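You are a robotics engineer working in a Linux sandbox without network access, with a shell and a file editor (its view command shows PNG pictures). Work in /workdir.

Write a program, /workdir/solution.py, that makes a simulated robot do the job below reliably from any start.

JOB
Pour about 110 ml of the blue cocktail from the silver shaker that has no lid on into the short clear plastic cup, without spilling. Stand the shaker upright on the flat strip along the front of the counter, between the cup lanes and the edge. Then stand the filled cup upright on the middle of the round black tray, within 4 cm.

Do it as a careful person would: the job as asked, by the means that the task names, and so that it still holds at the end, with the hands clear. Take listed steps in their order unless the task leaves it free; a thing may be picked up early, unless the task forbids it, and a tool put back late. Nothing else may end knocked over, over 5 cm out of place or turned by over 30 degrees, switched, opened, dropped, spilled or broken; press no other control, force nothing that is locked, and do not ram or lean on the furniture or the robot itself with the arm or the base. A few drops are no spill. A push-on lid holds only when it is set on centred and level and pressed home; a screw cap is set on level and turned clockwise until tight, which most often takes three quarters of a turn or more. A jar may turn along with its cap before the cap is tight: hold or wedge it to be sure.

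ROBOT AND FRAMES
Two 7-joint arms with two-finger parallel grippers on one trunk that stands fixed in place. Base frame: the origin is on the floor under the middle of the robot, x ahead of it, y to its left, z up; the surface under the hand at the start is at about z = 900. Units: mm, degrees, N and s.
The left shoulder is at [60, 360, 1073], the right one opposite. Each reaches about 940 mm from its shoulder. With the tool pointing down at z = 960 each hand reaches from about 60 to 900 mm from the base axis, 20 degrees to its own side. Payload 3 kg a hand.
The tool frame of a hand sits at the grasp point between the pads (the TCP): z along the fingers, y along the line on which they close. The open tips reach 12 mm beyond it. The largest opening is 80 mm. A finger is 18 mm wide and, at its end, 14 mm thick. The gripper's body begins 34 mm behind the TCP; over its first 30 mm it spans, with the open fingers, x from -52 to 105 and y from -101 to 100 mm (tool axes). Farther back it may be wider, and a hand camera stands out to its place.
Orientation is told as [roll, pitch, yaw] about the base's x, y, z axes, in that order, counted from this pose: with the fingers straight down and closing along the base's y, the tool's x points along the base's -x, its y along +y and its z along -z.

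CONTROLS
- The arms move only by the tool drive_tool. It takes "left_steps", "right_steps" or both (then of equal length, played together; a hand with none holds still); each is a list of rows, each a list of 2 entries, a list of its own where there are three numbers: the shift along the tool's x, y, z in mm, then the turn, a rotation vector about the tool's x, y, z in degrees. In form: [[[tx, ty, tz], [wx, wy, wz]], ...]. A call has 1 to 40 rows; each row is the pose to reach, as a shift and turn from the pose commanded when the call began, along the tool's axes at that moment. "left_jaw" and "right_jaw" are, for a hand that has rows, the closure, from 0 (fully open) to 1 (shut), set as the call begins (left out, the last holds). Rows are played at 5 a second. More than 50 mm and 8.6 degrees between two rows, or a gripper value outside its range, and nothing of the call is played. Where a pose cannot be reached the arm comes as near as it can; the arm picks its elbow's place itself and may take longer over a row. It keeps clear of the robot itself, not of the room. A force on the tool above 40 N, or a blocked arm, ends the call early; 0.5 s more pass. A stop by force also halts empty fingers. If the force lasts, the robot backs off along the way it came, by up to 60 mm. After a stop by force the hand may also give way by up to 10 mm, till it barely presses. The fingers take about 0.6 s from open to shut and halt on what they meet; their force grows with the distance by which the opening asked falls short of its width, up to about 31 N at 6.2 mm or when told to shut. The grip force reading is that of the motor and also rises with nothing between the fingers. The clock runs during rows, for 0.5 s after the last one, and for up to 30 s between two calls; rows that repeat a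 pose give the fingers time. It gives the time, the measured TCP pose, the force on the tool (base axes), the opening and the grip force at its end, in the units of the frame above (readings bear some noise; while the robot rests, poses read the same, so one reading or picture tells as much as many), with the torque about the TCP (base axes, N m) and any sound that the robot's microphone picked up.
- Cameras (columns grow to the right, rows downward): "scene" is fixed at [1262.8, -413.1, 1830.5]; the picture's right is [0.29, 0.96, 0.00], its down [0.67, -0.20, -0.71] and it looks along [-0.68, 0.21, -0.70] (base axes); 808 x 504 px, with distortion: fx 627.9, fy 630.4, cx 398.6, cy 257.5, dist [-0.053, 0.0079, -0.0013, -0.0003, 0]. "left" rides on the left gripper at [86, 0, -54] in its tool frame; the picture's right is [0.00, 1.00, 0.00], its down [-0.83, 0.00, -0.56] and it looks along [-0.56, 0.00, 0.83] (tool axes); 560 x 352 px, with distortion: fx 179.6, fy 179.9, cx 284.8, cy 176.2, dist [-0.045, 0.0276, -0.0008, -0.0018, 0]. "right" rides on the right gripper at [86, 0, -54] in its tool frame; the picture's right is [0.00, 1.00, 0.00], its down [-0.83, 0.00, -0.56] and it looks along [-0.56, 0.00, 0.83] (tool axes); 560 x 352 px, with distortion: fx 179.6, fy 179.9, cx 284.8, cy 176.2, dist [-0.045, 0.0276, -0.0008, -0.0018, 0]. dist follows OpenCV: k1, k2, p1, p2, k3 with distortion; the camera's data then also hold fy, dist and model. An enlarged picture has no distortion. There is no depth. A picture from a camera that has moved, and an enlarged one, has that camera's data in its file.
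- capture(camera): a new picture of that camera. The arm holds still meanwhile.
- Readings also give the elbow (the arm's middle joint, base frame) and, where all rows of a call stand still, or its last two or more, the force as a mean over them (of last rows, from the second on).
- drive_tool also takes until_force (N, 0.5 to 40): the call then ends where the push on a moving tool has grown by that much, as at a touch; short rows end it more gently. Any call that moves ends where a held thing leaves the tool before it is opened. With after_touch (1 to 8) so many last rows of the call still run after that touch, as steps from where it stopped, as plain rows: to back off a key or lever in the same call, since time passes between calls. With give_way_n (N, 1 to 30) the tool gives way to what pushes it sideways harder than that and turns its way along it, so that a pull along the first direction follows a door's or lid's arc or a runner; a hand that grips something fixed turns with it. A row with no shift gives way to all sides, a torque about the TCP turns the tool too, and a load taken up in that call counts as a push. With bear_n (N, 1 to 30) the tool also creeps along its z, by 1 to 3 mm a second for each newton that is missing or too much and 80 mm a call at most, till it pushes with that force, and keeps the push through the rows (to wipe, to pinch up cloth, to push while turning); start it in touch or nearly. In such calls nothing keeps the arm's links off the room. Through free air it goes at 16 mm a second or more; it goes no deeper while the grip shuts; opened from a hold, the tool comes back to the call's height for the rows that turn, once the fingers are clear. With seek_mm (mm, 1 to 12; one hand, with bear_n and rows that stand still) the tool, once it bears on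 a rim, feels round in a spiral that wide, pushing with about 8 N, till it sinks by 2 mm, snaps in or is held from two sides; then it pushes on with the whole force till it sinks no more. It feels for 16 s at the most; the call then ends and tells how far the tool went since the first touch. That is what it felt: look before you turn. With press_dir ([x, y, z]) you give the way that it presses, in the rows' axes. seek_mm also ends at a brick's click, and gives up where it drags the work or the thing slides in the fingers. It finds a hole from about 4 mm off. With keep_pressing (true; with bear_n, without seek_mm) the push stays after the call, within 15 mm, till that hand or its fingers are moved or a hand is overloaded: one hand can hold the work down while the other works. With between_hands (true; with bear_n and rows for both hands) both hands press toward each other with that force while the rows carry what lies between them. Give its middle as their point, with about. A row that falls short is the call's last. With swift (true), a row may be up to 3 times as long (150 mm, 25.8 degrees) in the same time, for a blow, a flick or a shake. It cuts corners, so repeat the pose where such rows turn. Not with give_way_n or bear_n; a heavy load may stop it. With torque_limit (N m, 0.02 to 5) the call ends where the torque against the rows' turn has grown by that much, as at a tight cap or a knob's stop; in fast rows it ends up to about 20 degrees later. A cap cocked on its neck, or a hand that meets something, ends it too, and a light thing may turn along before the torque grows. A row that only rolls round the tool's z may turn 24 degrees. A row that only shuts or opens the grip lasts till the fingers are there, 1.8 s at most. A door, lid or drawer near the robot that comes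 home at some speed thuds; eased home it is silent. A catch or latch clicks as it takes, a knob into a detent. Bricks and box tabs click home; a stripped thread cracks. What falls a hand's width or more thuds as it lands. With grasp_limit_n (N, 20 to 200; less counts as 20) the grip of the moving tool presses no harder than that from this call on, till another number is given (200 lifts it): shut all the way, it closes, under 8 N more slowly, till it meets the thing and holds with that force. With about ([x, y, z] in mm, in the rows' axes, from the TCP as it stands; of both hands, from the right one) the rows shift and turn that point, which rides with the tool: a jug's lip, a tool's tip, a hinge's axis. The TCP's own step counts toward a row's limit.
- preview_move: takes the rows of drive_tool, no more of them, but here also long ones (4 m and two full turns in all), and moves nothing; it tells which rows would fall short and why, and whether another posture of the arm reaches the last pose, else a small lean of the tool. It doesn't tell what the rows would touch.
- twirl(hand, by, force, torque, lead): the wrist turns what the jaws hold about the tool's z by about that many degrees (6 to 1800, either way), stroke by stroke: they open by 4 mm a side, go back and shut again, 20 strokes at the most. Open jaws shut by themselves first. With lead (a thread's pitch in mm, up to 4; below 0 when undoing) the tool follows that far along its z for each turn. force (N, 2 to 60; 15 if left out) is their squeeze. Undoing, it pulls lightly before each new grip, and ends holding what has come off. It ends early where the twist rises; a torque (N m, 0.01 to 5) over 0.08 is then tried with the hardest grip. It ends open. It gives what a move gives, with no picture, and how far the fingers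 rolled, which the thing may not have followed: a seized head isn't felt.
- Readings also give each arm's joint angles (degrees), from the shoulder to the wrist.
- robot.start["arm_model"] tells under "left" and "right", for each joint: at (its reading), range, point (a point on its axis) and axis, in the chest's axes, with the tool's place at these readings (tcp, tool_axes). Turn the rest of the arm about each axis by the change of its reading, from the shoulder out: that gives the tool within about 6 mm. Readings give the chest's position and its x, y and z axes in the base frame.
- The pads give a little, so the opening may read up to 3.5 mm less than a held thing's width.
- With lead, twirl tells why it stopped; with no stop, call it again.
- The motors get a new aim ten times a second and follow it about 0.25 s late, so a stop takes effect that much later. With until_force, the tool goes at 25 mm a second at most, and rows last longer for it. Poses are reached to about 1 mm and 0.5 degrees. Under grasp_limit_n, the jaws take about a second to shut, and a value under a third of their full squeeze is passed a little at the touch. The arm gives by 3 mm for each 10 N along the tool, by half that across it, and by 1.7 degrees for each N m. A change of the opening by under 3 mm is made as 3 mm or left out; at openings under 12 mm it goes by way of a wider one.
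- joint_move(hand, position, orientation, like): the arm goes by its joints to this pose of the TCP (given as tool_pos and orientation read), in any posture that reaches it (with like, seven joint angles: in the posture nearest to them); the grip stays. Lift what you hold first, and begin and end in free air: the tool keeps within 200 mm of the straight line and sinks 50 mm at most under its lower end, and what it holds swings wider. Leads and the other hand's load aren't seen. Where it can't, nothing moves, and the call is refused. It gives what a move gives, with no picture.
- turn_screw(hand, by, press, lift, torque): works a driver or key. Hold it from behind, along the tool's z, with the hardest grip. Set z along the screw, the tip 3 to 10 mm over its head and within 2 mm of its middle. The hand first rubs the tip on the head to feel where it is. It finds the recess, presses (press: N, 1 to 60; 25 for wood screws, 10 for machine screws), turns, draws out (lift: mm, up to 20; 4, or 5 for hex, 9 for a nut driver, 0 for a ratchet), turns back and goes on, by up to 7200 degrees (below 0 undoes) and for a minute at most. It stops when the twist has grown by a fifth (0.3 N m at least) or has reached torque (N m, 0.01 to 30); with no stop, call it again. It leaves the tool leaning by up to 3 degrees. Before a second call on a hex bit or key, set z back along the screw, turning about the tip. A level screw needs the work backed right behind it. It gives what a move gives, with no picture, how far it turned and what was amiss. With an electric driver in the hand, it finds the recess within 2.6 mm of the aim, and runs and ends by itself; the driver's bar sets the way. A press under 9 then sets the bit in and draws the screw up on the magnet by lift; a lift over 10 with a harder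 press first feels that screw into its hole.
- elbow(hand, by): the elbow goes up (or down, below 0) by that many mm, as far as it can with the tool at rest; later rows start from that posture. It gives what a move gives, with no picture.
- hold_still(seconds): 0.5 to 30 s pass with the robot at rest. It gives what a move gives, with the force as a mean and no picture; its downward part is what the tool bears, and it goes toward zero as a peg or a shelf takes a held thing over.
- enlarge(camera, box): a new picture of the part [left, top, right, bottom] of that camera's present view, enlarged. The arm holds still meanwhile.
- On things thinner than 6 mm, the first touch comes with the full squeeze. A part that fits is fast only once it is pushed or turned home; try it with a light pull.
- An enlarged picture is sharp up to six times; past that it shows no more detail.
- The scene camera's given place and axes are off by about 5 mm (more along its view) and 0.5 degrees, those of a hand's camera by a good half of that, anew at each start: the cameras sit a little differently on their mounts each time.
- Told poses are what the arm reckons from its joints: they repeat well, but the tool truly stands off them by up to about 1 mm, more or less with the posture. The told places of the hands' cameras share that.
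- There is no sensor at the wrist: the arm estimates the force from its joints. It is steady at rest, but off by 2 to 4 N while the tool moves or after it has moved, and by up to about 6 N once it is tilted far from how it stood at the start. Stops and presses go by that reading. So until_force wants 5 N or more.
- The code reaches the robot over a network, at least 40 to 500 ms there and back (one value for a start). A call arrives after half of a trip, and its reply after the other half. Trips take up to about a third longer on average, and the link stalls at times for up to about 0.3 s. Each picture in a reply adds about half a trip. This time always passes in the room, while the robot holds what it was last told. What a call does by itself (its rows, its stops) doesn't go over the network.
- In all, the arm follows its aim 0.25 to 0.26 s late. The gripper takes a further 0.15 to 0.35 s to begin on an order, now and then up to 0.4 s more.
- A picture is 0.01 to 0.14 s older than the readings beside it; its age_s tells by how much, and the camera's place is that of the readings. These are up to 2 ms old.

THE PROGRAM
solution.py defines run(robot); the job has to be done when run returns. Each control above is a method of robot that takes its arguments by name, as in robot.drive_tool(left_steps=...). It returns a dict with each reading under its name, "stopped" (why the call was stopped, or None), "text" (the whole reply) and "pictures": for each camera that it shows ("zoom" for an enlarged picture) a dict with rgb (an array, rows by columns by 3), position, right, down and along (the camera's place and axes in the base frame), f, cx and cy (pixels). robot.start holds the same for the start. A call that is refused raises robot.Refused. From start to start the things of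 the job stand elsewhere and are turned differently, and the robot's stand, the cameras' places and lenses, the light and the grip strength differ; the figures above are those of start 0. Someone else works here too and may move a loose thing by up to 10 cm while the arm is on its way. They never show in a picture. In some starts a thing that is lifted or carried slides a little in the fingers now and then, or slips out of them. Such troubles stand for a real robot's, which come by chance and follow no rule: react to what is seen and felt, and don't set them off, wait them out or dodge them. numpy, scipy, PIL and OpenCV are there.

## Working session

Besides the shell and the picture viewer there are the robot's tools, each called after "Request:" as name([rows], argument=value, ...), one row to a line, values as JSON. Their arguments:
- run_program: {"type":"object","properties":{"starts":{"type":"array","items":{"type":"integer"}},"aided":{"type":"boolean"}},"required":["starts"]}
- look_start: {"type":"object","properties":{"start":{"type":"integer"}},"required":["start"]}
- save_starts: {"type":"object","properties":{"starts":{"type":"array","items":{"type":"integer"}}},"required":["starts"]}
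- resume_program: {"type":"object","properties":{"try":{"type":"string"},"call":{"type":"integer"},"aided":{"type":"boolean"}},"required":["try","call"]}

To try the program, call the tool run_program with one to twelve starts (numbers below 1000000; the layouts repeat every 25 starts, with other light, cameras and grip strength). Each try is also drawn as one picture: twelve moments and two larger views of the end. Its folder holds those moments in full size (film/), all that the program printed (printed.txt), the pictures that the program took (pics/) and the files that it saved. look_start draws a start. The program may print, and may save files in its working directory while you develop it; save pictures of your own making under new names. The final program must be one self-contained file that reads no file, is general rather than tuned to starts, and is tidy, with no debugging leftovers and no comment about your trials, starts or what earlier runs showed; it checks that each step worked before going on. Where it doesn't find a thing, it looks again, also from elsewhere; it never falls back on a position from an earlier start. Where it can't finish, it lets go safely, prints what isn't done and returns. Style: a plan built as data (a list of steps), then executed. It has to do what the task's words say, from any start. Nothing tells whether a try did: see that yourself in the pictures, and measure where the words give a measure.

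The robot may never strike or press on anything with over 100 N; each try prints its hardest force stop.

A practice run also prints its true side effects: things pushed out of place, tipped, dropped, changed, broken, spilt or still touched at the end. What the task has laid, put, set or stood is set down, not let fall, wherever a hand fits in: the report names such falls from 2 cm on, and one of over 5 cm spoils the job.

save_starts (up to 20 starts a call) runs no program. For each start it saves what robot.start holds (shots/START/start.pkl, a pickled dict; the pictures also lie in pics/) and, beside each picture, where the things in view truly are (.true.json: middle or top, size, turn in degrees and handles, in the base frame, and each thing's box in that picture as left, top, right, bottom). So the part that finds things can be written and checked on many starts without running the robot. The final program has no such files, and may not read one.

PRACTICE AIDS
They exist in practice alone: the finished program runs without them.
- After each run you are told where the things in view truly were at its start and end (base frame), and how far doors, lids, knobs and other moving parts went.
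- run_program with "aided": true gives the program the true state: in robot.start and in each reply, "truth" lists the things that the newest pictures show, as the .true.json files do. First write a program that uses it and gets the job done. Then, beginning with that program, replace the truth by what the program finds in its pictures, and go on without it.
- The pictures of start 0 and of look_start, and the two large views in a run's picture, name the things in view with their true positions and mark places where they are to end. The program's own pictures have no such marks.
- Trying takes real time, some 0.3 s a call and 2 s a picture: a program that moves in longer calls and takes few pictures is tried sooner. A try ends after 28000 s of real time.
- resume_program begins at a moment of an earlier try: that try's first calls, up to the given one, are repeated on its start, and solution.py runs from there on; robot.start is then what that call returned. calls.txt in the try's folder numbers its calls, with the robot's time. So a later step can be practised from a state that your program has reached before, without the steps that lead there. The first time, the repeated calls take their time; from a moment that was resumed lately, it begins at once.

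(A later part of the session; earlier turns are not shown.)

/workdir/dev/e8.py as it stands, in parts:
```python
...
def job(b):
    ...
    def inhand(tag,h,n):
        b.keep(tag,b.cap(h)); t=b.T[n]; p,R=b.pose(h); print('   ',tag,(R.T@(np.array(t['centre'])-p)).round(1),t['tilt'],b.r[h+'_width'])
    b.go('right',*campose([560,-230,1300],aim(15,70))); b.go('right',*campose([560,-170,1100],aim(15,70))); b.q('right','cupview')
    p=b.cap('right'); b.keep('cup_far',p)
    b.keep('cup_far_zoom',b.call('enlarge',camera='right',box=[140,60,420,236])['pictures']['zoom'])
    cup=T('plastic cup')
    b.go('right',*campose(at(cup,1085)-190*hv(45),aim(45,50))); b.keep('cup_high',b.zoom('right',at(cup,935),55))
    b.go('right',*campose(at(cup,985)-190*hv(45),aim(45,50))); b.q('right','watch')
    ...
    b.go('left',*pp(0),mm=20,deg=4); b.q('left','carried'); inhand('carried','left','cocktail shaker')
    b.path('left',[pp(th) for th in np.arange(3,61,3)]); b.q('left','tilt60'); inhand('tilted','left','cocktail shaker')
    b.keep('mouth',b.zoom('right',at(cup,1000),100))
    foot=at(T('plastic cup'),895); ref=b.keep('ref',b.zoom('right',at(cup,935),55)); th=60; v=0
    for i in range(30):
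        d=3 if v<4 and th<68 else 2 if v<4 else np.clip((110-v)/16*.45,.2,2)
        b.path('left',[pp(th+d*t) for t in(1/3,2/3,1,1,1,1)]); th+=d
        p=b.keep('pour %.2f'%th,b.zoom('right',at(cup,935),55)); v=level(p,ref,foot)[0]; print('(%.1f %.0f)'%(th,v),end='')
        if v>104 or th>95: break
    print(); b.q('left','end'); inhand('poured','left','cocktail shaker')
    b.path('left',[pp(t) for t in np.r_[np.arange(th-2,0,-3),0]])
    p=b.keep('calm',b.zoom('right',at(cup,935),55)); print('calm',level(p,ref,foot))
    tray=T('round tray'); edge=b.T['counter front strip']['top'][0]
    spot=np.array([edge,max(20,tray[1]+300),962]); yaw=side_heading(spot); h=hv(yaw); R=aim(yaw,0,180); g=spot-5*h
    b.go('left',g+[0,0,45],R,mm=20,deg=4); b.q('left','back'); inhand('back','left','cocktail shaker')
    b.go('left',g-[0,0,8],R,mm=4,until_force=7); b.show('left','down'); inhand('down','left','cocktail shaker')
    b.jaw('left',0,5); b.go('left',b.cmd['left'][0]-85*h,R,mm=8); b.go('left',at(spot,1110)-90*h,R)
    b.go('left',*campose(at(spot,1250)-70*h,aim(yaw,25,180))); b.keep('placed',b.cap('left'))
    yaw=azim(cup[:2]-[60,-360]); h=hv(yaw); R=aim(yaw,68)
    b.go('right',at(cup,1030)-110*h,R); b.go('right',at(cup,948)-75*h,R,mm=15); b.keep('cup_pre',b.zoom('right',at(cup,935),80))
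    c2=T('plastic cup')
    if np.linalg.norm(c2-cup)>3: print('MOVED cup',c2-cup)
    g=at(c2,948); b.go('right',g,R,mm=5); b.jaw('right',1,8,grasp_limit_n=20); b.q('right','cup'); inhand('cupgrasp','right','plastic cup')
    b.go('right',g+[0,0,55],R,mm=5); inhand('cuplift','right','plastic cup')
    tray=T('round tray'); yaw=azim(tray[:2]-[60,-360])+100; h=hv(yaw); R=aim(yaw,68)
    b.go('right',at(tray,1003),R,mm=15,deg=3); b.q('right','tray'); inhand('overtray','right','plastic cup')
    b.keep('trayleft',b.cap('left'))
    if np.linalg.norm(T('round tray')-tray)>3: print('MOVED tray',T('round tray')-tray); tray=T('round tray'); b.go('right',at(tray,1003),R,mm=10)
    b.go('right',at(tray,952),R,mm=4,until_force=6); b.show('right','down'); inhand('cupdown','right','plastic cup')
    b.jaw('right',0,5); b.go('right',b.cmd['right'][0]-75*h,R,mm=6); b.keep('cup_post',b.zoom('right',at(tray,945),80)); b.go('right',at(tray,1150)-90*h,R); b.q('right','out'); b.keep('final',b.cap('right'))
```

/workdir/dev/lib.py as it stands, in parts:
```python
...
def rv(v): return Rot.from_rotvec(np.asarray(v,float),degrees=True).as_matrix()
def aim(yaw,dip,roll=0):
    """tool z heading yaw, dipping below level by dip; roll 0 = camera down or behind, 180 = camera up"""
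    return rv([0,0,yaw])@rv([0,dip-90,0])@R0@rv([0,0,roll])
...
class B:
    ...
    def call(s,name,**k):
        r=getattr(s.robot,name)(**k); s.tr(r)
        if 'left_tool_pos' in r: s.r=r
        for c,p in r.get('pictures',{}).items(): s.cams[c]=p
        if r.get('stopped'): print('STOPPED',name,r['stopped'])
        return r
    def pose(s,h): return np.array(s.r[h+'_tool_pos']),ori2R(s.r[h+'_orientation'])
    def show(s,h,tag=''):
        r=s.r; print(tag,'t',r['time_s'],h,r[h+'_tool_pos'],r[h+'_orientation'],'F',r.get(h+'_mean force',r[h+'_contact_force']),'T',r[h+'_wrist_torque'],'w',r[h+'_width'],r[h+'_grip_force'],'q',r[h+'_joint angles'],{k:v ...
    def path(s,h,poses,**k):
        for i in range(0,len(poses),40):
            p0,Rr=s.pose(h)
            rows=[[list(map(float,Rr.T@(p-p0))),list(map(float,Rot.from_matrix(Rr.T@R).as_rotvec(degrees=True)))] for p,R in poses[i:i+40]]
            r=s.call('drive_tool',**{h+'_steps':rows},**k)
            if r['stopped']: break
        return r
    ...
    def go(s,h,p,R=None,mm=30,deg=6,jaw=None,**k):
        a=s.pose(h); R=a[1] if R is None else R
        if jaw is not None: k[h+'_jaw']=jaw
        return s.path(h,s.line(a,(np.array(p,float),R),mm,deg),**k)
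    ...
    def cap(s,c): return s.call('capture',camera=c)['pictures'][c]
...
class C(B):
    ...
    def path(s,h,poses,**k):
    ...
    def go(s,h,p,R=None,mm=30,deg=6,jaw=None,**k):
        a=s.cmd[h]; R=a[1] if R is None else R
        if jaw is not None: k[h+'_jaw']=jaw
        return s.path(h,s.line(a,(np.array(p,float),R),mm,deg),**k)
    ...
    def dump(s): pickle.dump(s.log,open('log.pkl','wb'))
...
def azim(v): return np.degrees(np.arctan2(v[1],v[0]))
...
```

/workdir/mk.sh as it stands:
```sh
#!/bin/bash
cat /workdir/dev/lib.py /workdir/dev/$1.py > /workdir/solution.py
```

Request:
run_program(starts=[5,15,18], aided=true)

```text
start 5: the program ran to its end; ended at 125 s after 86 calls; force stops 0; side effects: none; picture: runs/011_start5/film.png
truly, at the start (base frame, mm): cocktail shaker middle [382.0, -11.0, 983.0], turned 129.0 degrees; plastic cup middle [883.0, -124.0, 933.0], turned -90.0 degrees; counter front strip top [360.0, 250.0, 900.0], turned -90.0 degrees; round tray middle [417.0, -452.0, 912.0], turned -145.0 degrees
truly, at the end (base frame, mm): cocktail shaker middle [360.0, 20.0, 983.0], turned 125.0 degrees; plastic cup middle [418.0, -451.0, 942.0], turned -20.0 degrees; counter front strip top [360.0, 250.0, 900.0], turned -90.0 degrees; round tray middle [417.0, -452.0, 912.0], turned -145.0 degrees
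truly, parts that move: fifth cup carrier slides from 0 (shut) to 335 (open) mm: 0 at the start, 0 to 0 on the way, 0 at the end; fourth cup carrier slides from 0 (shut) to 319 (open) mm: 0 at the start, 0 to 0 on the way, 0 at the end; sixth cup carrier slides from 0 (shut) to 377 (open) mm: 0 at the start, 0 to 0 on the way, 0 at the end; third cup carrier slides from 0 (shut) to 318 (open) mm: 0 at the start, 0 to 0 on the way, 0 at the end
cupview t4 [ 11   6   9 117  -4  38   8] w 80.0
watch t8 [ -8  35  23  94  27  22 -59] w 80.0
survey t11 [ 17 -26   7 124  39  84  84] w 80.0
above t13 [ 21 -26   3 147  76  66  66] w 80.0
low t17 [ 21   9  -8 150  94  90  21] w 80.0
grasp t24 [ 27  10  -1 147 106  84  21] w 76.6
    grasp [21.1 -0.1  4.4] 0 76.6
    lifted [21.1 -0.4  4.9] 0 76.6
carried t33 [ 25  59  -7  60 137  40  42] w 76.6
    carried [20.6 -0.2  4.7] 0 76.6
tilt60 t38 [ 45  66 -38  55  78  20  78] w 76.6
    tilted [20.5  0.1  5.1] 60 76.6
(63.0 0)(66.0 0)(69.0 0)(71.0 0)(73.0 0)(75.0 0)(77.0 0)(79.0 8)(81.0 42)(82.9 75)(83.9 91)(84.4 99)(84.7 104)(84.9 111)
end t66 [ 52  71 -57  52  54  30  96] w 76.6
    poured [21.1  0.4  5.1] 85 76.6
calm (np.float64(117.98297231779975), np.float64(37.25))
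back t80 [ 23   0   0 153  99  86  27] w 76.6
    back [20.9 -0.5  5. ] 0 76.6
STOPPED drive_tool stopped in row 14 (left hand): the force on the tool changed by as much as was asked; the commanded pose now lies on the row's line, as far along as the tool got
OFF left 7.8 0.1 [361.07  24.88 954.  ]
 t 83.1 left [360.7, 24.9, 961.8] [142.0, 89.9, -140.3] F [2.1, -2.6, 0.2] T [0.34, -0.2, -0.08] w 76.6 31.2 q [22.3, 8.2, -0.4, 151.1, 99.0, 86.9, 20.5] {}
down t 83.1 left [360.7, 24.9, 961.8] [142.0, 89.9, -140.3] F [2.1, -2.6, 0.2] T [0.34, -0.2, -0.08] w 76.6 31.2 q [22.3, 8.2, -0.4, 151.1, 99.0, 86.9, 20.5] {}
    down [21.2 -0.3  5. ] 0 76.6
cup t102 [18 57 -4 55  4 46 -1] w 72.5
    cupgrasp [ 5.4 -0.2 14.3] 0 72.5
    cuplift [ 5.   0.3 14.5] 0 72.5
tray t113 [ -17  -22   -6  152   22   59 -121] w 72.5
    overtray [ 5.   0.3 14.6] 0 72.5
STOPPED drive_tool stopped in row 13 (right hand): the force on the tool changed by as much as was asked; the commanded pose now lies on the row's line, as far along as the tool got
OFF right 5.2 0.3 [ 417. -452.  952.]
 t 117.0 right [417.7, -451.5, 957.1] [-0.2, -22.1, 85.4] F [-1.3, -0.5, 0.9] T [-0.17, -0.1, -0.04] w 72.5 17.8 q [-15.8, -16.7, -6.4, 154.9, 25.0, 51.1, -124.6] {}
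down t 117.0 right [417.7, -451.5, 957.1] [-0.2, -22.1, 85.4] F [-1.3, -0.5, 0.9] T [-0.17, -0.1, -0.04] w 72.5 17.8 q [-15.8, -16.7, -6.4, 154.9, 25.0, 51.1, -124.6] {}
    cupdown [ 5.2 -0.2 14.2] 0 72.5
out t124 [ -21  -24  -13  130   14   84 -121] w 80.0

start 15: the program ran to its end; ended at 114 s after 82 calls; force stops 0; side effects: none; picture: runs/011_start15/film.png
truly, at the start (base frame, mm): cocktail shaker middle [245.0, 64.0, 983.0], turned 114.0 degrees; plastic cup middle [833.0, -24.0, 933.0], turned -90.0 degrees; counter front strip top [310.0, 350.0, 900.0], turned -90.0 degrees; round tray middle [404.0, -398.0, 912.0], turned 57.0 degrees; fourth cup carrier middle [820.0, 210.0, 886.0], slid to 0.0 (shut 0.0, open 319.0)
truly, at the end (base frame, mm): cocktail shaker middle [312.0, 22.0, 983.0], turned 139.0 degrees; plastic cup middle [403.0, -397.0, 942.0], turned -20.0 degrees; counter front strip top [310.0, 350.0, 900.0], turned -90.0 degrees; round tray middle [404.0, -398.0, 912.0], turned 57.0 degrees
truly, parts that move: fourth cup carrier slides from 0 (shut) to 319 (open) mm: 0 at the start, 0 to 0 on the way, 0 at the end; fifth cup carrier slides from 0 (shut) to 335 (open) mm: 0 at the start, 0 to 0 on the way, 0 at the end; sixth cup carrier slides from 0 (shut) to 377 (open) mm: 0 at the start, 0 to 0 on the way, 0 at the end; third cup carrier slides from 0 (shut) to 318 (open) mm: 0 at the start, 0 to 0 on the way, 0 at the end
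cupview t4 [ 13   5   7 117  -4  38   8] w 80.0
watch t7 [  1  31  23 101  23  15 -49] w 80.0
survey t10 [ 13 -26  10 124  40  86  82] w 80.0
above t12 [ 19 -27  -2 145  54 100  52] w 80.0
low t16 [ 18  14  -8 142  57 105  19] w 80.0
grasp t22 [ 24   8  -2 150  67  99  19] w 77.0
    grasp [21.2  0.1  4.6] 0 77.0
    lifted [20.2 -0.2  4.5] 0 77.0
carried t32 [ 19  43  -8  89 136  53  36] w 77.0
    carried [20.3  0.3  4.9] 0 77.0
tilt60 t36 [ 39  44 -22  82  92  14  44] w 77.0
    tilted [21.6  0.5  4.7] 60 77.0
(63.0 0)(66.0 0)(69.0 0)(71.0 0)(73.0 0)(75.0 0)(77.0 0)(79.0 19)(81.0 49)(82.7 81)(83.5 94)(84.0 106)
end t59 [ 55  49 -44  85  60  14  71] w 77.0
    poured [21.   0.5  5.1] 84 77.0
calm (np.float64(108.91437869095397), np.float64(34.75))
back t71 [ 22   0   2 153  88  91  27] w 77.0
    back [20.7 -0.5  4.3] 0 77.0
STOPPED drive_tool stopped in row 14 (left hand): the force on the tool changed by as much as was asked; the commanded pose now lies on the row's line, as far along as the tool got
OFF left 7.8 0.1 [312.1   24.54 954.  ]
 t 74.7 left [312.7, 24.8, 961.8] [-100.0, 89.9, -34.9] F [-0.7, 1.0, 1.5] T [0.15, 0.43, 0.14] w 77.0 40.3 q [21.5, 8.2, 1.8, 151.1, 88.5, 90.3, 20.5] {}
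down t 74.7 left [312.7, 24.8, 961.8] [-100.0, 89.9, -34.9] F [-0.7, 1.0, 1.5] T [0.15, 0.43, 0.14] w 77.0 40.3 q [21.5, 8.2, 1.8, 151.1, 88.5, 90.3, 20.5] {}
    down [21.2 -0.5  5.1] 0 77.0
cup t92 [25 53 -2 63  2 43 -1] w 73.5
    cupgrasp [ 4.7  0.8 14.8] 0 73.5
    cuplift [ 5.1  0.2 14.9] 0 73.5
tray t104 [ -10  -27   -6  156   21   60 -120] w 73.5
    overtray [ 4.6  0.5 15.2] 0 73.5
STOPPED drive_tool stopped in row 13 (right hand): the force on the tool changed by as much as was asked; the commanded pose now lies on the row's line, as far along as the tool got
OFF right 5.3 0.4 [ 404. -398.  952.]
 t 107.3 right [404.4, -398.5, 957.3] [-0.1, -21.6, 93.7] F [-0.3, 0.8, -1.4] T [-0.05, -0.29, -0.17] w 73.5 19.1 q [-8.2, -21.0, -6.5, 158.8, 23.6, 51.4, -124.2] {}
down t 107.3 right [404.4, -398.5, 957.3] [-0.1, -21.6, 93.7] F [-0.3, 0.8, -1.4] T [-0.05, -0.29, -0.17] w 73.5 19.1 q [-8.2, -21.0, -6.5, 158.8, 23.6, 51.4, -124.2] {}
    cupdown [ 4.2  0.3 14.8] 0 73.5
out t114 [ -15  -27  -12  133   14   85 -122] w 80.0

start 18: the program ran to its end; ended at 112 s after 82 calls; force stops 0; side effects: none; picture: runs/011_start18/film.png
truly, at the start (base frame, mm): cocktail shaker middle [291.0, -7.0, 983.0], turned 83.0 degrees; plastic cup middle [833.0, -124.0, 933.0], turned -90.0 degrees; counter front strip top [310.0, 250.0, 900.0], turned -90.0 degrees; round tray middle [336.0, -367.0, 912.0], turned -170.0 degrees; fourth cup carrier middle [820.0, 110.0, 886.0], slid to 0.0 (shut 0.0, open 319.0); third cup carrier middle [819.0, 341.0, 886.0], slid to 0.0 (shut 0.0, open 318.0)
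truly, at the end (base frame, mm): cocktail shaker middle [310.0, 20.0, 983.0], turned 90.0 degrees; plastic cup middle [336.0, -366.0, 942.0], turned -8.0 degrees; counter front strip top [310.0, 250.0, 900.0], turned -90.0 degrees; round tray middle [336.0, -367.0, 912.0], turned -170.0 degrees
truly, parts that move: fourth cup carrier slides from 0 (shut) to 319 (open) mm: 0 at the start, 0 to 0 on the way, 0 at the end; third cup carrier slides from 0 (shut) to 318 (open) mm: 0 at the start, 0 to 0 on the way, 0 at the end; fifth cup carrier slides from 0 (shut) to 335 (open) mm: 0 at the start, 0 to 0 on the way, 0 at the end; sixth cup carrier slides from 0 (shut) to 377 (open) mm: 0 at the start, 0 to 0 on the way, 0 at the end
cupview t4 [ 12   6   8 117  -4  38   8] w 79.9
watch t7 [ -7  27  23 106  38  19 -68] w 79.9
survey t10 [ 16 -26   8 124  39  85  83] w 79.9
above t12 [ 23 -30   3 149  69  79  62] w 79.9
low t16 [ 23   9  -8 150  80  95  20] w 79.9
grasp t22 [ 30   8   0 151  92  89  21] w 76.8
    grasp [20.9 -0.3  5.3] 0 76.8
    lifted [20.   0.2  4.3] 0 76.8
carried t31 [ 26  48  -7  79 143  46  33] w 76.8
    carried [20.5 -0.1  4.5] 0 76.8
tilt60 t36 [ 48  53 -28  72  81  12  65] w 76.8
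    tilted [20.8  0.2  4.9] 60 76.8
(63.0 0)(66.0 0)(69.0 0)(71.0 0)(73.0 0)(75.0 0)(77.0 0)(79.0 33)(81.0 66)(82.2 84)(83.0 103)(83.2 111)
end t58 [ 61  60 -51  73  54  20  90] w 76.8
    poured [20.3 -0.4  4.8] 83 76.8
calm (np.float64(117.98297231779975), np.float64(37.25))
back t70 [ 22   0   2 153  89  90  27] w 76.8
    back [7.3 0.2 9. ] 8 76.8
STOPPED drive_tool stopped in row 10 (left hand): the force on the tool changed by as much as was asked; the commanded pose now lies on the row's line, as far along as the tool got
OFF left 24.6 0.1 [312.1   24.54 954.  ]
 t 72.9 left [312.2, 24.6, 978.6] [7.8, 90.0, 73.0] F [1.0, 5.1, -1.5] T [0.09, -0.15, 0.29] w 76.8 34.9 q [21.8, 4.9, 1.7, 152.1, 88.7, 90.3, 23.1] {}
down t 72.9 left [312.2, 24.6, 978.6] [7.8, 90.0, 73.0] F [1.0, 5.1, -1.5] T [0.09, -0.15, 0.29] w 76.8 34.9 q [21.8, 4.9, 1.7, 152.1, 88.7, 90.3, 23.1] {}
    down [7.4 0.2 9.6] 7 76.8
cup t91 [20 44 -5 78  5 36 -3] w 72.8
    cupgrasp [ 5.8 -0.7 14.4] 0 72.8
    cuplift [ 5.4 -1.  15.1] 0 72.8
tray t102 [  -6  -42   -8  167   17   63 -118] w 72.4
    overtray [ 6.5  0.7 14.7] 1 72.4
STOPPED drive_tool stopped in row 13 (right hand): the force on the tool changed by as much as was asked; the commanded pose now lies on the row's line, as far along as the tool got
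OFF right 5.6 0.5 [ 336. -367.  952.]
 t 105.0 right [335.7, -365.7, 957.4] [-0.3, -22.1, 98.3] F [-0.4, -1.8, 1.9] T [0.0, 0.05, -0.06] w 72.4 18.4 q [-3.7, -36.6, -9.7, 170.7, 18.8, 54.3, -121.6] {}
down t 105.0 right [335.7, -365.7, 957.4] [-0.3, -22.1, 98.3] F [-0.4, -1.8, 1.9] T [0.0, 0.05, -0.06] w 72.4 18.4 q [-3.7, -36.6, -9.7, 170.7, 18.8, 54.3, -121.6] {}
    cupdown [ 6.1 -0.2 14.1] 0 72.4
out t112 [ -11  -40  -15  142    9   88 -121] w 79.9
```

```bash
cd /workdir; tail -16 runs/011_start15/calls.txt; ls runs/011_start15; cat > dev/e9.py <<'E'
def run(robot):
    b=C(robot); p,R=b.pose('right'); b.show('right')
    p=np.array([650,-400,1050.]); b.go('right',p,R)
    b.path('right',[(p,rv([a,0,0])@R) for a in np.arange(3,106,3)]); b.call('hold_still',seconds=6); b.show('right'); b.cap('right')
E
./mk.sh e9
```

```text
67 85.8 s enlarge
68 89.6 s drive_tool
69 92.5 s drive_tool
70 92.6 s capture
71 95.5 s drive_tool
72 95.6 s capture
73 103.8 s drive_tool
74 103.8 s capture
75 103.9 s capture
76 107.3 s drive_tool
77 107.4 s capture
78 109.2 s drive_tool
79 112.3 s drive_tool
80 112.4 s enlarge
81 114.4 s drive_tool
82 114.5 s capture
calls.txt
film
film.png
log.pkl
pics
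printed.txt
solution.py
```

Request:
resume_program(try="runs/011_start15", call=72, aided=true)

```text
start 15: the program ran to its end; ended at 113 s after 4 calls; force stops 0; side effects: lane cup tipped; spilled 103 ml or g; lane cup is still touched; something was spilt; picture: runs/012_start15/film.png
truly, at the start (base frame, mm): cocktail shaker middle [245.0, 64.0, 983.0], turned 114.0 degrees; plastic cup middle [833.0, -24.0, 933.0], turned -90.0 degrees; counter front strip top [310.0, 350.0, 900.0], turned -90.0 degrees; round tray middle [404.0, -398.0, 912.0], turned 57.0 degrees; fourth cup carrier middle [820.0, 210.0, 886.0], slid to 0.0 (shut 0.0, open 319.0)
truly, at the end (base frame, mm): cocktail shaker middle [312.0, 22.0, 983.0], turned 139.0 degrees; plastic cup middle [650.0, -384.0, 1055.0], turned 89.0 degrees; counter front strip top [310.0, 350.0, 900.0], turned -90.0 degrees; round tray middle [404.0, -398.0, 912.0], turned 57.0 degrees; sixth cup carrier middle [875.0, -255.0, 886.0], slid to 0.0 (shut 0.0, open 377.0); fifth cup carrier middle [834.0, -23.0, 886.0], slid to 0.0 (shut 0.0, open 335.0)
truly, parts that move: fourth cup carrier slides from 0 (shut) to 319 (open) mm: 0 at the start, 0 to 0 on the way, 0 at the end; fifth cup carrier slides from 0 (shut) to 335 (open) mm: 0 at the start, 0 to 0 on the way, 0 at the end; sixth cup carrier slides from 0 (shut) to 377 (open) mm: 0 at the start, 0 to 0 on the way, 0 at the end; third cup carrier slides from 0 (shut) to 318 (open) mm: 0 at the start, 0 to 0 on the way, 0 at the end
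 t 95.6 right [832.5, -24.1, 1002.9] [-0.1, -21.8, 23.7] F [-0.2, -0.9, -1.6] T [-0.07, -0.04, -0.07] w 73.5 18.5 q [24.8, 49.8, -2.1, 60.0, 2.0, 48.4, -0.9] {}
 t 113.3 right [649.2, -399.5, 1050.9] [113.4, -15.3, -28.3] F [-1.0, -2.23, -5.9] T [0.09, -0.14, -0.2] w 73.3 18.3 q [-22.0, 29.4, -4.2, 116.6, 101.2, 112.3, -69.6] {}
```

```bash
cd /workdir; python3 - <<'E'
s=open('dev/e8.py').read()
s=s.replace("""def run(robot):
    b=C(robot)
    try: job(b)
    finally: b.dump()""","""import builtins
LOG=[]
def print(*a,end='\\n'):
    t=' '.join(map(str,a)); LOG.append(t+end)
    if any(k in t for k in('MOVED','LOST','SLID','calm')) or ('STOPPED' in t and 'as much as was asked' not in t): builtins.print(t)
def run(robot):
    b=C(robot)
    try: job(b)
    finally: b.dump(); open('log.txt','w').write(''.join(LOG))""")
s=s.replace("""t['tilt'],b.r[h+'_width'])
""","""t['tilt'],b.r[h+'_width'])
        o=R.T@(np.array(t['centre'])-p)
        if h in last and np.linalg.norm(o-last[h])>2.5: print('SLID',tag,last[h].round(),o.round(),t['tilt'],b.r[h+'_width'])
        last[h]=o
    last={}
""")
s=s.replace("yaw=azim(tray[:2]-[60,-360])+100","yaw=azim(tray[:2]-[60,-360])+(100 if np.hypot(*(tray[:2]-[60,-360]))>340 else 130)")
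s=s.replace("if v>104 or","if v>101 or")
open('dev/e8.py','w').write(s)
E
./mk.sh e8
```

```text
(no output)
```

Request:
run_program(starts=[1,2,3,4,6,7,9,10,11,12], aided=true)

```text
start 1: the program ran to its end; ended at 112 s after 81 calls; force stops 0; side effects: none; picture: runs/013_start1/film.png
truly, at the start (base frame, mm): cocktail shaker middle [388.0, 80.0, 983.0], turned 35.0 degrees; plastic cup middle [833.0, -24.0, 933.0], turned -90.0 degrees; counter front strip top [310.0, 350.0, 900.0], turned -90.0 degrees; round tray middle [374.0, -241.0, 912.0], turned 11.0 degrees; fourth cup carrier middle [820.0, 210.0, 886.0], slid to 0.0 (shut 0.0, open 319.0)
truly, at the end (base frame, mm): cocktail shaker middle [307.0, 59.0, 983.0], turned 12.0 degrees; plastic cup middle [374.0, -241.0, 942.0], turned 37.0 degrees; counter front strip top [310.0, 350.0, 900.0], turned -90.0 degrees; round tray middle [374.0, -241.0, 912.0], turned 11.0 degrees
truly, parts that move: fourth cup carrier slides from 0 (shut) to 319 (open) mm: 0 at the start, 0 to 0 on the way, 0 at the end; fifth cup carrier slides from 0 (shut) to 335 (open) mm: 0 at the start, 0 to 0 on the way, 0 at the end; sixth cup carrier slides from 0 (shut) to 377 (open) mm: 0 at the start, 0 to 0 on the way, 0 at the end; third cup carrier slides from 0 (shut) to 318 (open) mm: 0 at the start, 0 to 0 on the way, 0 at the end
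calm (np.float64(117.98297231779975), np.float64(37.25))

start 2: the program ran to its end; ended at 121 s after 84 calls; force stops 0; side effects: none; picture: runs/013_start2/film.png
truly, at the start (base frame, mm): cocktail shaker middle [259.0, 37.0, 983.0], turned -154.0 degrees; plastic cup middle [833.0, -74.0, 933.0], turned -90.0 degrees; counter front strip top [310.0, 300.0, 900.0], turned -90.0 degrees; round tray middle [358.0, -408.0, 912.0], turned 38.0 degrees; fourth cup carrier middle [820.0, 160.0, 886.0], slid to 0.0 (shut 0.0, open 319.0)
truly, at the end (base frame, mm): cocktail shaker middle [310.0, 20.0, 983.0], turned -139.0 degrees; plastic cup middle [357.0, -406.0, 942.0], turned 11.0 degrees; counter front strip top [310.0, 300.0, 900.0], turned -90.0 degrees; round tray middle [358.0, -408.0, 912.0], turned 38.0 degrees
truly, parts that move: fourth cup carrier slides from 0 (shut) to 319 (open) mm: 0 at the start, 0 to 0 on the way, 0 at the end; fifth cup carrier slides from 0 (shut) to 335 (open) mm: 0 at the start, 0 to 0 on the way, 0 at the end; sixth cup carrier slides from 0 (shut) to 377 (open) mm: 0 at the start, 0 to 0 on the way, 0 at the end; third cup carrier slides from 0 (shut) to 318 (open) mm: 0 at the start, 0 to 0 on the way, 0 at the end
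calm (np.float64(109.81344181840454), np.float64(35.0))

start 3: the program ran to its end; ended at 112 s after 80 calls; force stops 0; side effects: none; picture: runs/013_start3/film.png
truly, at the start (base frame, mm): cocktail shaker middle [399.0, -44.0, 983.0], turned -117.0 degrees; plastic cup middle [833.0, -123.0, 933.0], turned -90.0 degrees; counter front strip top [310.0, 250.0, 900.0], turned -90.0 degrees; round tray middle [416.0, -480.0, 912.0], turned -75.0 degrees
truly, at the end (base frame, mm): cocktail shaker middle [311.0, 21.0, 983.0], turned -130.0 degrees; plastic cup middle [415.0, -479.0, 942.0], turned -25.0 degrees; counter front strip top [310.0, 250.0, 900.0], turned -90.0 degrees; round tray middle [416.0, -480.0, 912.0], turned -75.0 degrees
truly, parts that move: fifth cup carrier slides from 0 (shut) to 335 (open) mm: 0 at the start, 0 to 0 on the way, 0 at the end; fourth cup carrier slides from 0 (shut) to 319 (open) mm: 0 at the start, 0 to 0 on the way, 0 at the end; sixth cup carrier slides from 0 (shut) to 377 (open) mm: 0 at the start, 0 to 0 on the way, 0 at the end; third cup carrier slides from 0 (shut) to 318 (open) mm: 0 at the start, 0 to 0 on the way, 0 at the end
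calm (np.float64(117.98297231779975), np.float64(37.25))

start 4: the program ran to its end; ended at 122 s after 83 calls; force stops 0; side effects: none; picture: runs/013_start4/film.png
truly, at the start (base frame, mm): cocktail shaker middle [266.0, -6.0, 983.0], turned -164.0 degrees; plastic cup middle [833.0, -123.0, 933.0], turned -90.0 degrees; counter front strip top [310.0, 250.0, 900.0], turned -90.0 degrees; round tray middle [352.0, -486.0, 912.0], turned -110.0 degrees
truly, at the end (base frame, mm): cocktail shaker middle [311.0, 21.0, 983.0], turned -155.0 degrees; plastic cup middle [350.0, -484.0, 942.0], turned 0.0 degrees; counter front strip top [310.0, 250.0, 900.0], turned -90.0 degrees; round tray middle [352.0, -486.0, 912.0], turned -110.0 degrees
truly, parts that move: fifth cup carrier slides from 0 (shut) to 335 (open) mm: 0 at the start, 0 to 0 on the way, 0 at the end; fourth cup carrier slides from 0 (shut) to 319 (open) mm: 0 at the start, 0 to 0 on the way, 0 at the end; sixth cup carrier slides from 0 (shut) to 377 (open) mm: 0 at the start, 0 to 0 on the way, 0 at the end; third cup carrier slides from 0 (shut) to 318 (open) mm: 0 at the start, 0 to 0 on the way, 0 at the end
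calm (np.float64(116.15536264781369), np.float64(36.75))

start 6: the program ran to its end; ended at 122 s after 82 calls; force stops 0; side effects: none; picture: runs/013_start6/film.png
truly, at the start (base frame, mm): cocktail shaker middle [472.0, -73.0, 983.0], turned -162.0 degrees; plastic cup middle [883.0, -123.0, 933.0], turned -90.0 degrees; counter front strip top [360.0, 250.0, 900.0], turned -90.0 degrees; round tray middle [459.0, -453.0, 912.0], turned 128.0 degrees
truly, at the end (base frame, mm): cocktail shaker middle [361.0, 23.0, 983.0], turned -167.0 degrees; plastic cup middle [458.0, -451.0, 942.0], turned -19.0 degrees; counter front strip top [360.0, 250.0, 900.0], turned -90.0 degrees; round tray middle [459.0, -453.0, 912.0], turned 128.0 degrees
truly, parts that move: fifth cup carrier slides from 0 (shut) to 335 (open) mm: 0 at the start, 0 to 0 on the way, 0 at the end; fourth cup carrier slides from 0 (shut) to 319 (open) mm: 0 at the start, 0 to 0 on the way, 0 at the end; sixth cup carrier slides from 0 (shut) to 377 (open) mm: 0 at the start, 0 to 0 on the way, 0 at the end; third cup carrier slides from 0 (shut) to 318 (open) mm: 0 at the start, 0 to 0 on the way, 0 at the end
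calm (np.float64(108.91437869095397), np.float64(34.75))
SLID back [21.  0.  4.] [10. -0.  5.] 2 78.0

start 7: the program ran to its end; ended at 131 s after 82 calls; force stops 0; side effects: none; picture: runs/013_start7/film.png
truly, at the start (base frame, mm): cocktail shaker middle [411.0, -28.0, 983.0], turned -105.0 degrees; plastic cup middle [833.0, -123.0, 933.0], turned -90.0 degrees; counter front strip top [310.0, 250.0, 900.0], turned -90.0 degrees; round tray middle [402.0, -461.0, 912.0], turned 148.0 degrees; fourth cup carrier middle [820.0, 110.0, 886.0], slid to 0.0 (shut 0.0, open 319.0)
truly, at the end (base frame, mm): cocktail shaker middle [311.0, 21.0, 983.0], turned -122.0 degrees; plastic cup middle [402.0, -461.0, 942.0], turned -22.0 degrees; counter front strip top [310.0, 250.0, 900.0], turned -90.0 degrees; round tray middle [402.0, -461.0, 912.0], turned 148.0 degrees
truly, parts that move: fourth cup carrier slides from 0 (shut) to 319 (open) mm: 0 at the start, 0 to 0 on the way, 0 at the end; fifth cup carrier slides from 0 (shut) to 335 (open) mm: 0 at the start, 0 to 0 on the way, 0 at the end; sixth cup carrier slides from 0 (shut) to 377 (open) mm: 0 at the start, 0 to 0 on the way, 0 at the end; third cup carrier slides from 0 (shut) to 318 (open) mm: 0 at the start, 0 to 0 on the way, 0 at the end
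calm (np.float64(111.61675394938636), np.float64(35.5))

start 9: the program ran to its end; ended at 135 s after 81 calls; force stops 0; side effects: none; picture: runs/013_start9/film.png
truly, at the start (base frame, mm): cocktail shaker middle [292.0, 84.0, 983.0], turned -115.0 degrees; plastic cup middle [833.0, -23.0, 933.0], turned -90.0 degrees; counter front strip top [310.0, 350.0, 900.0], turned -90.0 degrees; round tray middle [376.0, -541.0, 912.0], turned 111.0 degrees; fourth cup carrier middle [820.0, 210.0, 886.0], slid to 0.0 (shut 0.0, open 319.0); sixth cup carrier middle [876.0, -255.0, 886.0], slid to 0.0 (shut 0.0, open 377.0); third cup carrier middle [818.0, 442.0, 886.0], slid to 0.0 (shut 0.0, open 318.0)
truly, at the end (base frame, mm): cocktail shaker middle [310.0, 21.0, 983.0], turned -104.0 degrees; plastic cup middle [374.0, -540.0, 942.0], turned -44.0 degrees; counter front strip top [310.0, 350.0, 900.0], turned -90.0 degrees; round tray middle [376.0, -541.0, 912.0], turned 111.0 degrees
truly, parts that move: fourth cup carrier slides from 0 (shut) to 319 (open) mm: 0 at the start, 0 to 0 on the way, 0 at the end; sixth cup carrier slides from 0 (shut) to 377 (open) mm: 0 at the start, 0 to 0 on the way, 0 at the end; third cup carrier slides from 0 (shut) to 318 (open) mm: 0 at the start, 0 to 0 on the way, 0 at the end; fifth cup carrier slides from 0 (shut) to 335 (open) mm: 0 at the start, 0 to 0 on the way, 0 at the end
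calm (np.float64(118.89939083025338), np.float64(37.5))

start 10: the program ran to its end; ended at 144 s after 79 calls; force stops 0; side effects: none; picture: runs/013_start10/film.png
truly, at the start (base frame, mm): cocktail shaker middle [436.0, -20.0, 983.0], turned 30.0 degrees; plastic cup middle [833.0, -74.0, 933.0], turned -90.0 degrees; counter front strip top [310.0, 300.0, 900.0], turned -90.0 degrees; round tray middle [341.0, -427.0, 912.0], turned -92.0 degrees
truly, at the end (base frame, mm): cocktail shaker middle [310.0, 21.0, 983.0], turned 14.0 degrees; plastic cup middle [342.0, -428.0, 942.0], turned 7.0 degrees; counter front strip top [310.0, 300.0, 900.0], turned -90.0 degrees; round tray middle [341.0, -427.0, 912.0], turned -92.0 degrees
truly, parts that move: fifth cup carrier slides from 0 (shut) to 335 (open) mm: 0 at the start, 0 to 0 on the way, 0 at the end; sixth cup carrier slides from 0 (shut) to 377 (open) mm: 0 at the start, 0 to 0 on the way, 0 at the end; fourth cup carrier slides from 0 (shut) to 319 (open) mm: 0 at the start, 0 to 0 on the way, 0 at the end; third cup carrier slides from 0 (shut) to 318 (open) mm: 0 at the start, 0 to 0 on the way, 0 at the end
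SLID carried [20.  1.  6.] [15.  1.  6.] 2 76.2
calm (np.float64(113.42699164283319), np.float64(36.0))
SLID back [16.  1.  6.] [12.  0.  6.] 3 76.5

start 11: the program ran to its end; ended at 131 s after 82 calls; force stops 0; side effects: none; picture: runs/013_start11/film.png
truly, at the start (base frame, mm): cocktail shaker middle [311.0, 11.0, 983.0], turned 34.0 degrees; plastic cup middle [833.0, -73.0, 933.0], turned -90.0 degrees; counter front strip top [310.0, 300.0, 900.0], turned -90.0 degrees; round tray middle [405.0, -402.0, 912.0], turned 54.0 degrees
truly, at the end (base frame, mm): cocktail shaker middle [315.0, 30.0, 983.0], turned 39.0 degrees; plastic cup middle [404.0, -401.0, 942.0], turned -17.0 degrees; counter front strip top [310.0, 300.0, 900.0], turned -90.0 degrees; round tray middle [405.0, -402.0, 912.0], turned 54.0 degrees
truly, parts that move: fifth cup carrier slides from 0 (shut) to 335 (open) mm: 0 at the start, 0 to 0 on the way, 0 at the end; sixth cup carrier slides from 0 (shut) to 377 (open) mm: 0 at the start, 0 to 0 on the way, 0 at the end; fourth cup carrier slides from 0 (shut) to 319 (open) mm: 0 at the start, 0 to 0 on the way, 0 at the end; third cup carrier slides from 0 (shut) to 318 (open) mm: 0 at the start, 0 to 0 on the way, 0 at the end
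SLID carried [19.  1.  7.] [13.  1.  9.] 1 76.2
calm (np.float64(109.81344181840454), np.float64(35.0))
SLID back [14.  1.  9.] [2. 1. 8.] 11 77.0
SLID cuplift [ 6. -0. 15.] [ 7.  0. 17.] 0 74.0

start 12: the program ran to its end; ended at 141 s after 82 calls; force stops 0; side effects: none; picture: runs/013_start12/film.png
truly, at the start (base frame, mm): cocktail shaker middle [289.0, -43.0, 983.0], turned 97.0 degrees; plastic cup middle [833.0, -74.0, 933.0], turned -90.0 degrees; counter front strip top [310.0, 300.0, 900.0], turned -90.0 degrees; round tray middle [386.0, -451.0, 912.0], turned 123.0 degrees; fourth cup carrier middle [820.0, 160.0, 886.0], slid to 0.0 (shut 0.0, open 319.0)
truly, at the end (base frame, mm): cocktail shaker middle [310.0, 20.0, 983.0], turned 94.0 degrees; plastic cup middle [386.0, -451.0, 942.0], turned 4.0 degrees; counter front strip top [310.0, 300.0, 900.0], turned -90.0 degrees; round tray middle [386.0, -451.0, 912.0], turned 123.0 degrees
truly, parts that move: fourth cup carrier slides from 0 (shut) to 319 (open) mm: 0 at the start, 0 to 0 on the way, 0 at the end; fifth cup carrier slides from 0 (shut) to 335 (open) mm: 0 at the start, 0 to 0 on the way, 0 at the end; sixth cup carrier slides from 0 (shut) to 377 (open) mm: 0 at the start, 0 to 0 on the way, 0 at the end; third cup carrier slides from 0 (shut) to 318 (open) mm: 0 at the start, 0 to 0 on the way, 0 at the end
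calm (np.float64(108.91437869095397), np.float64(34.75))
```

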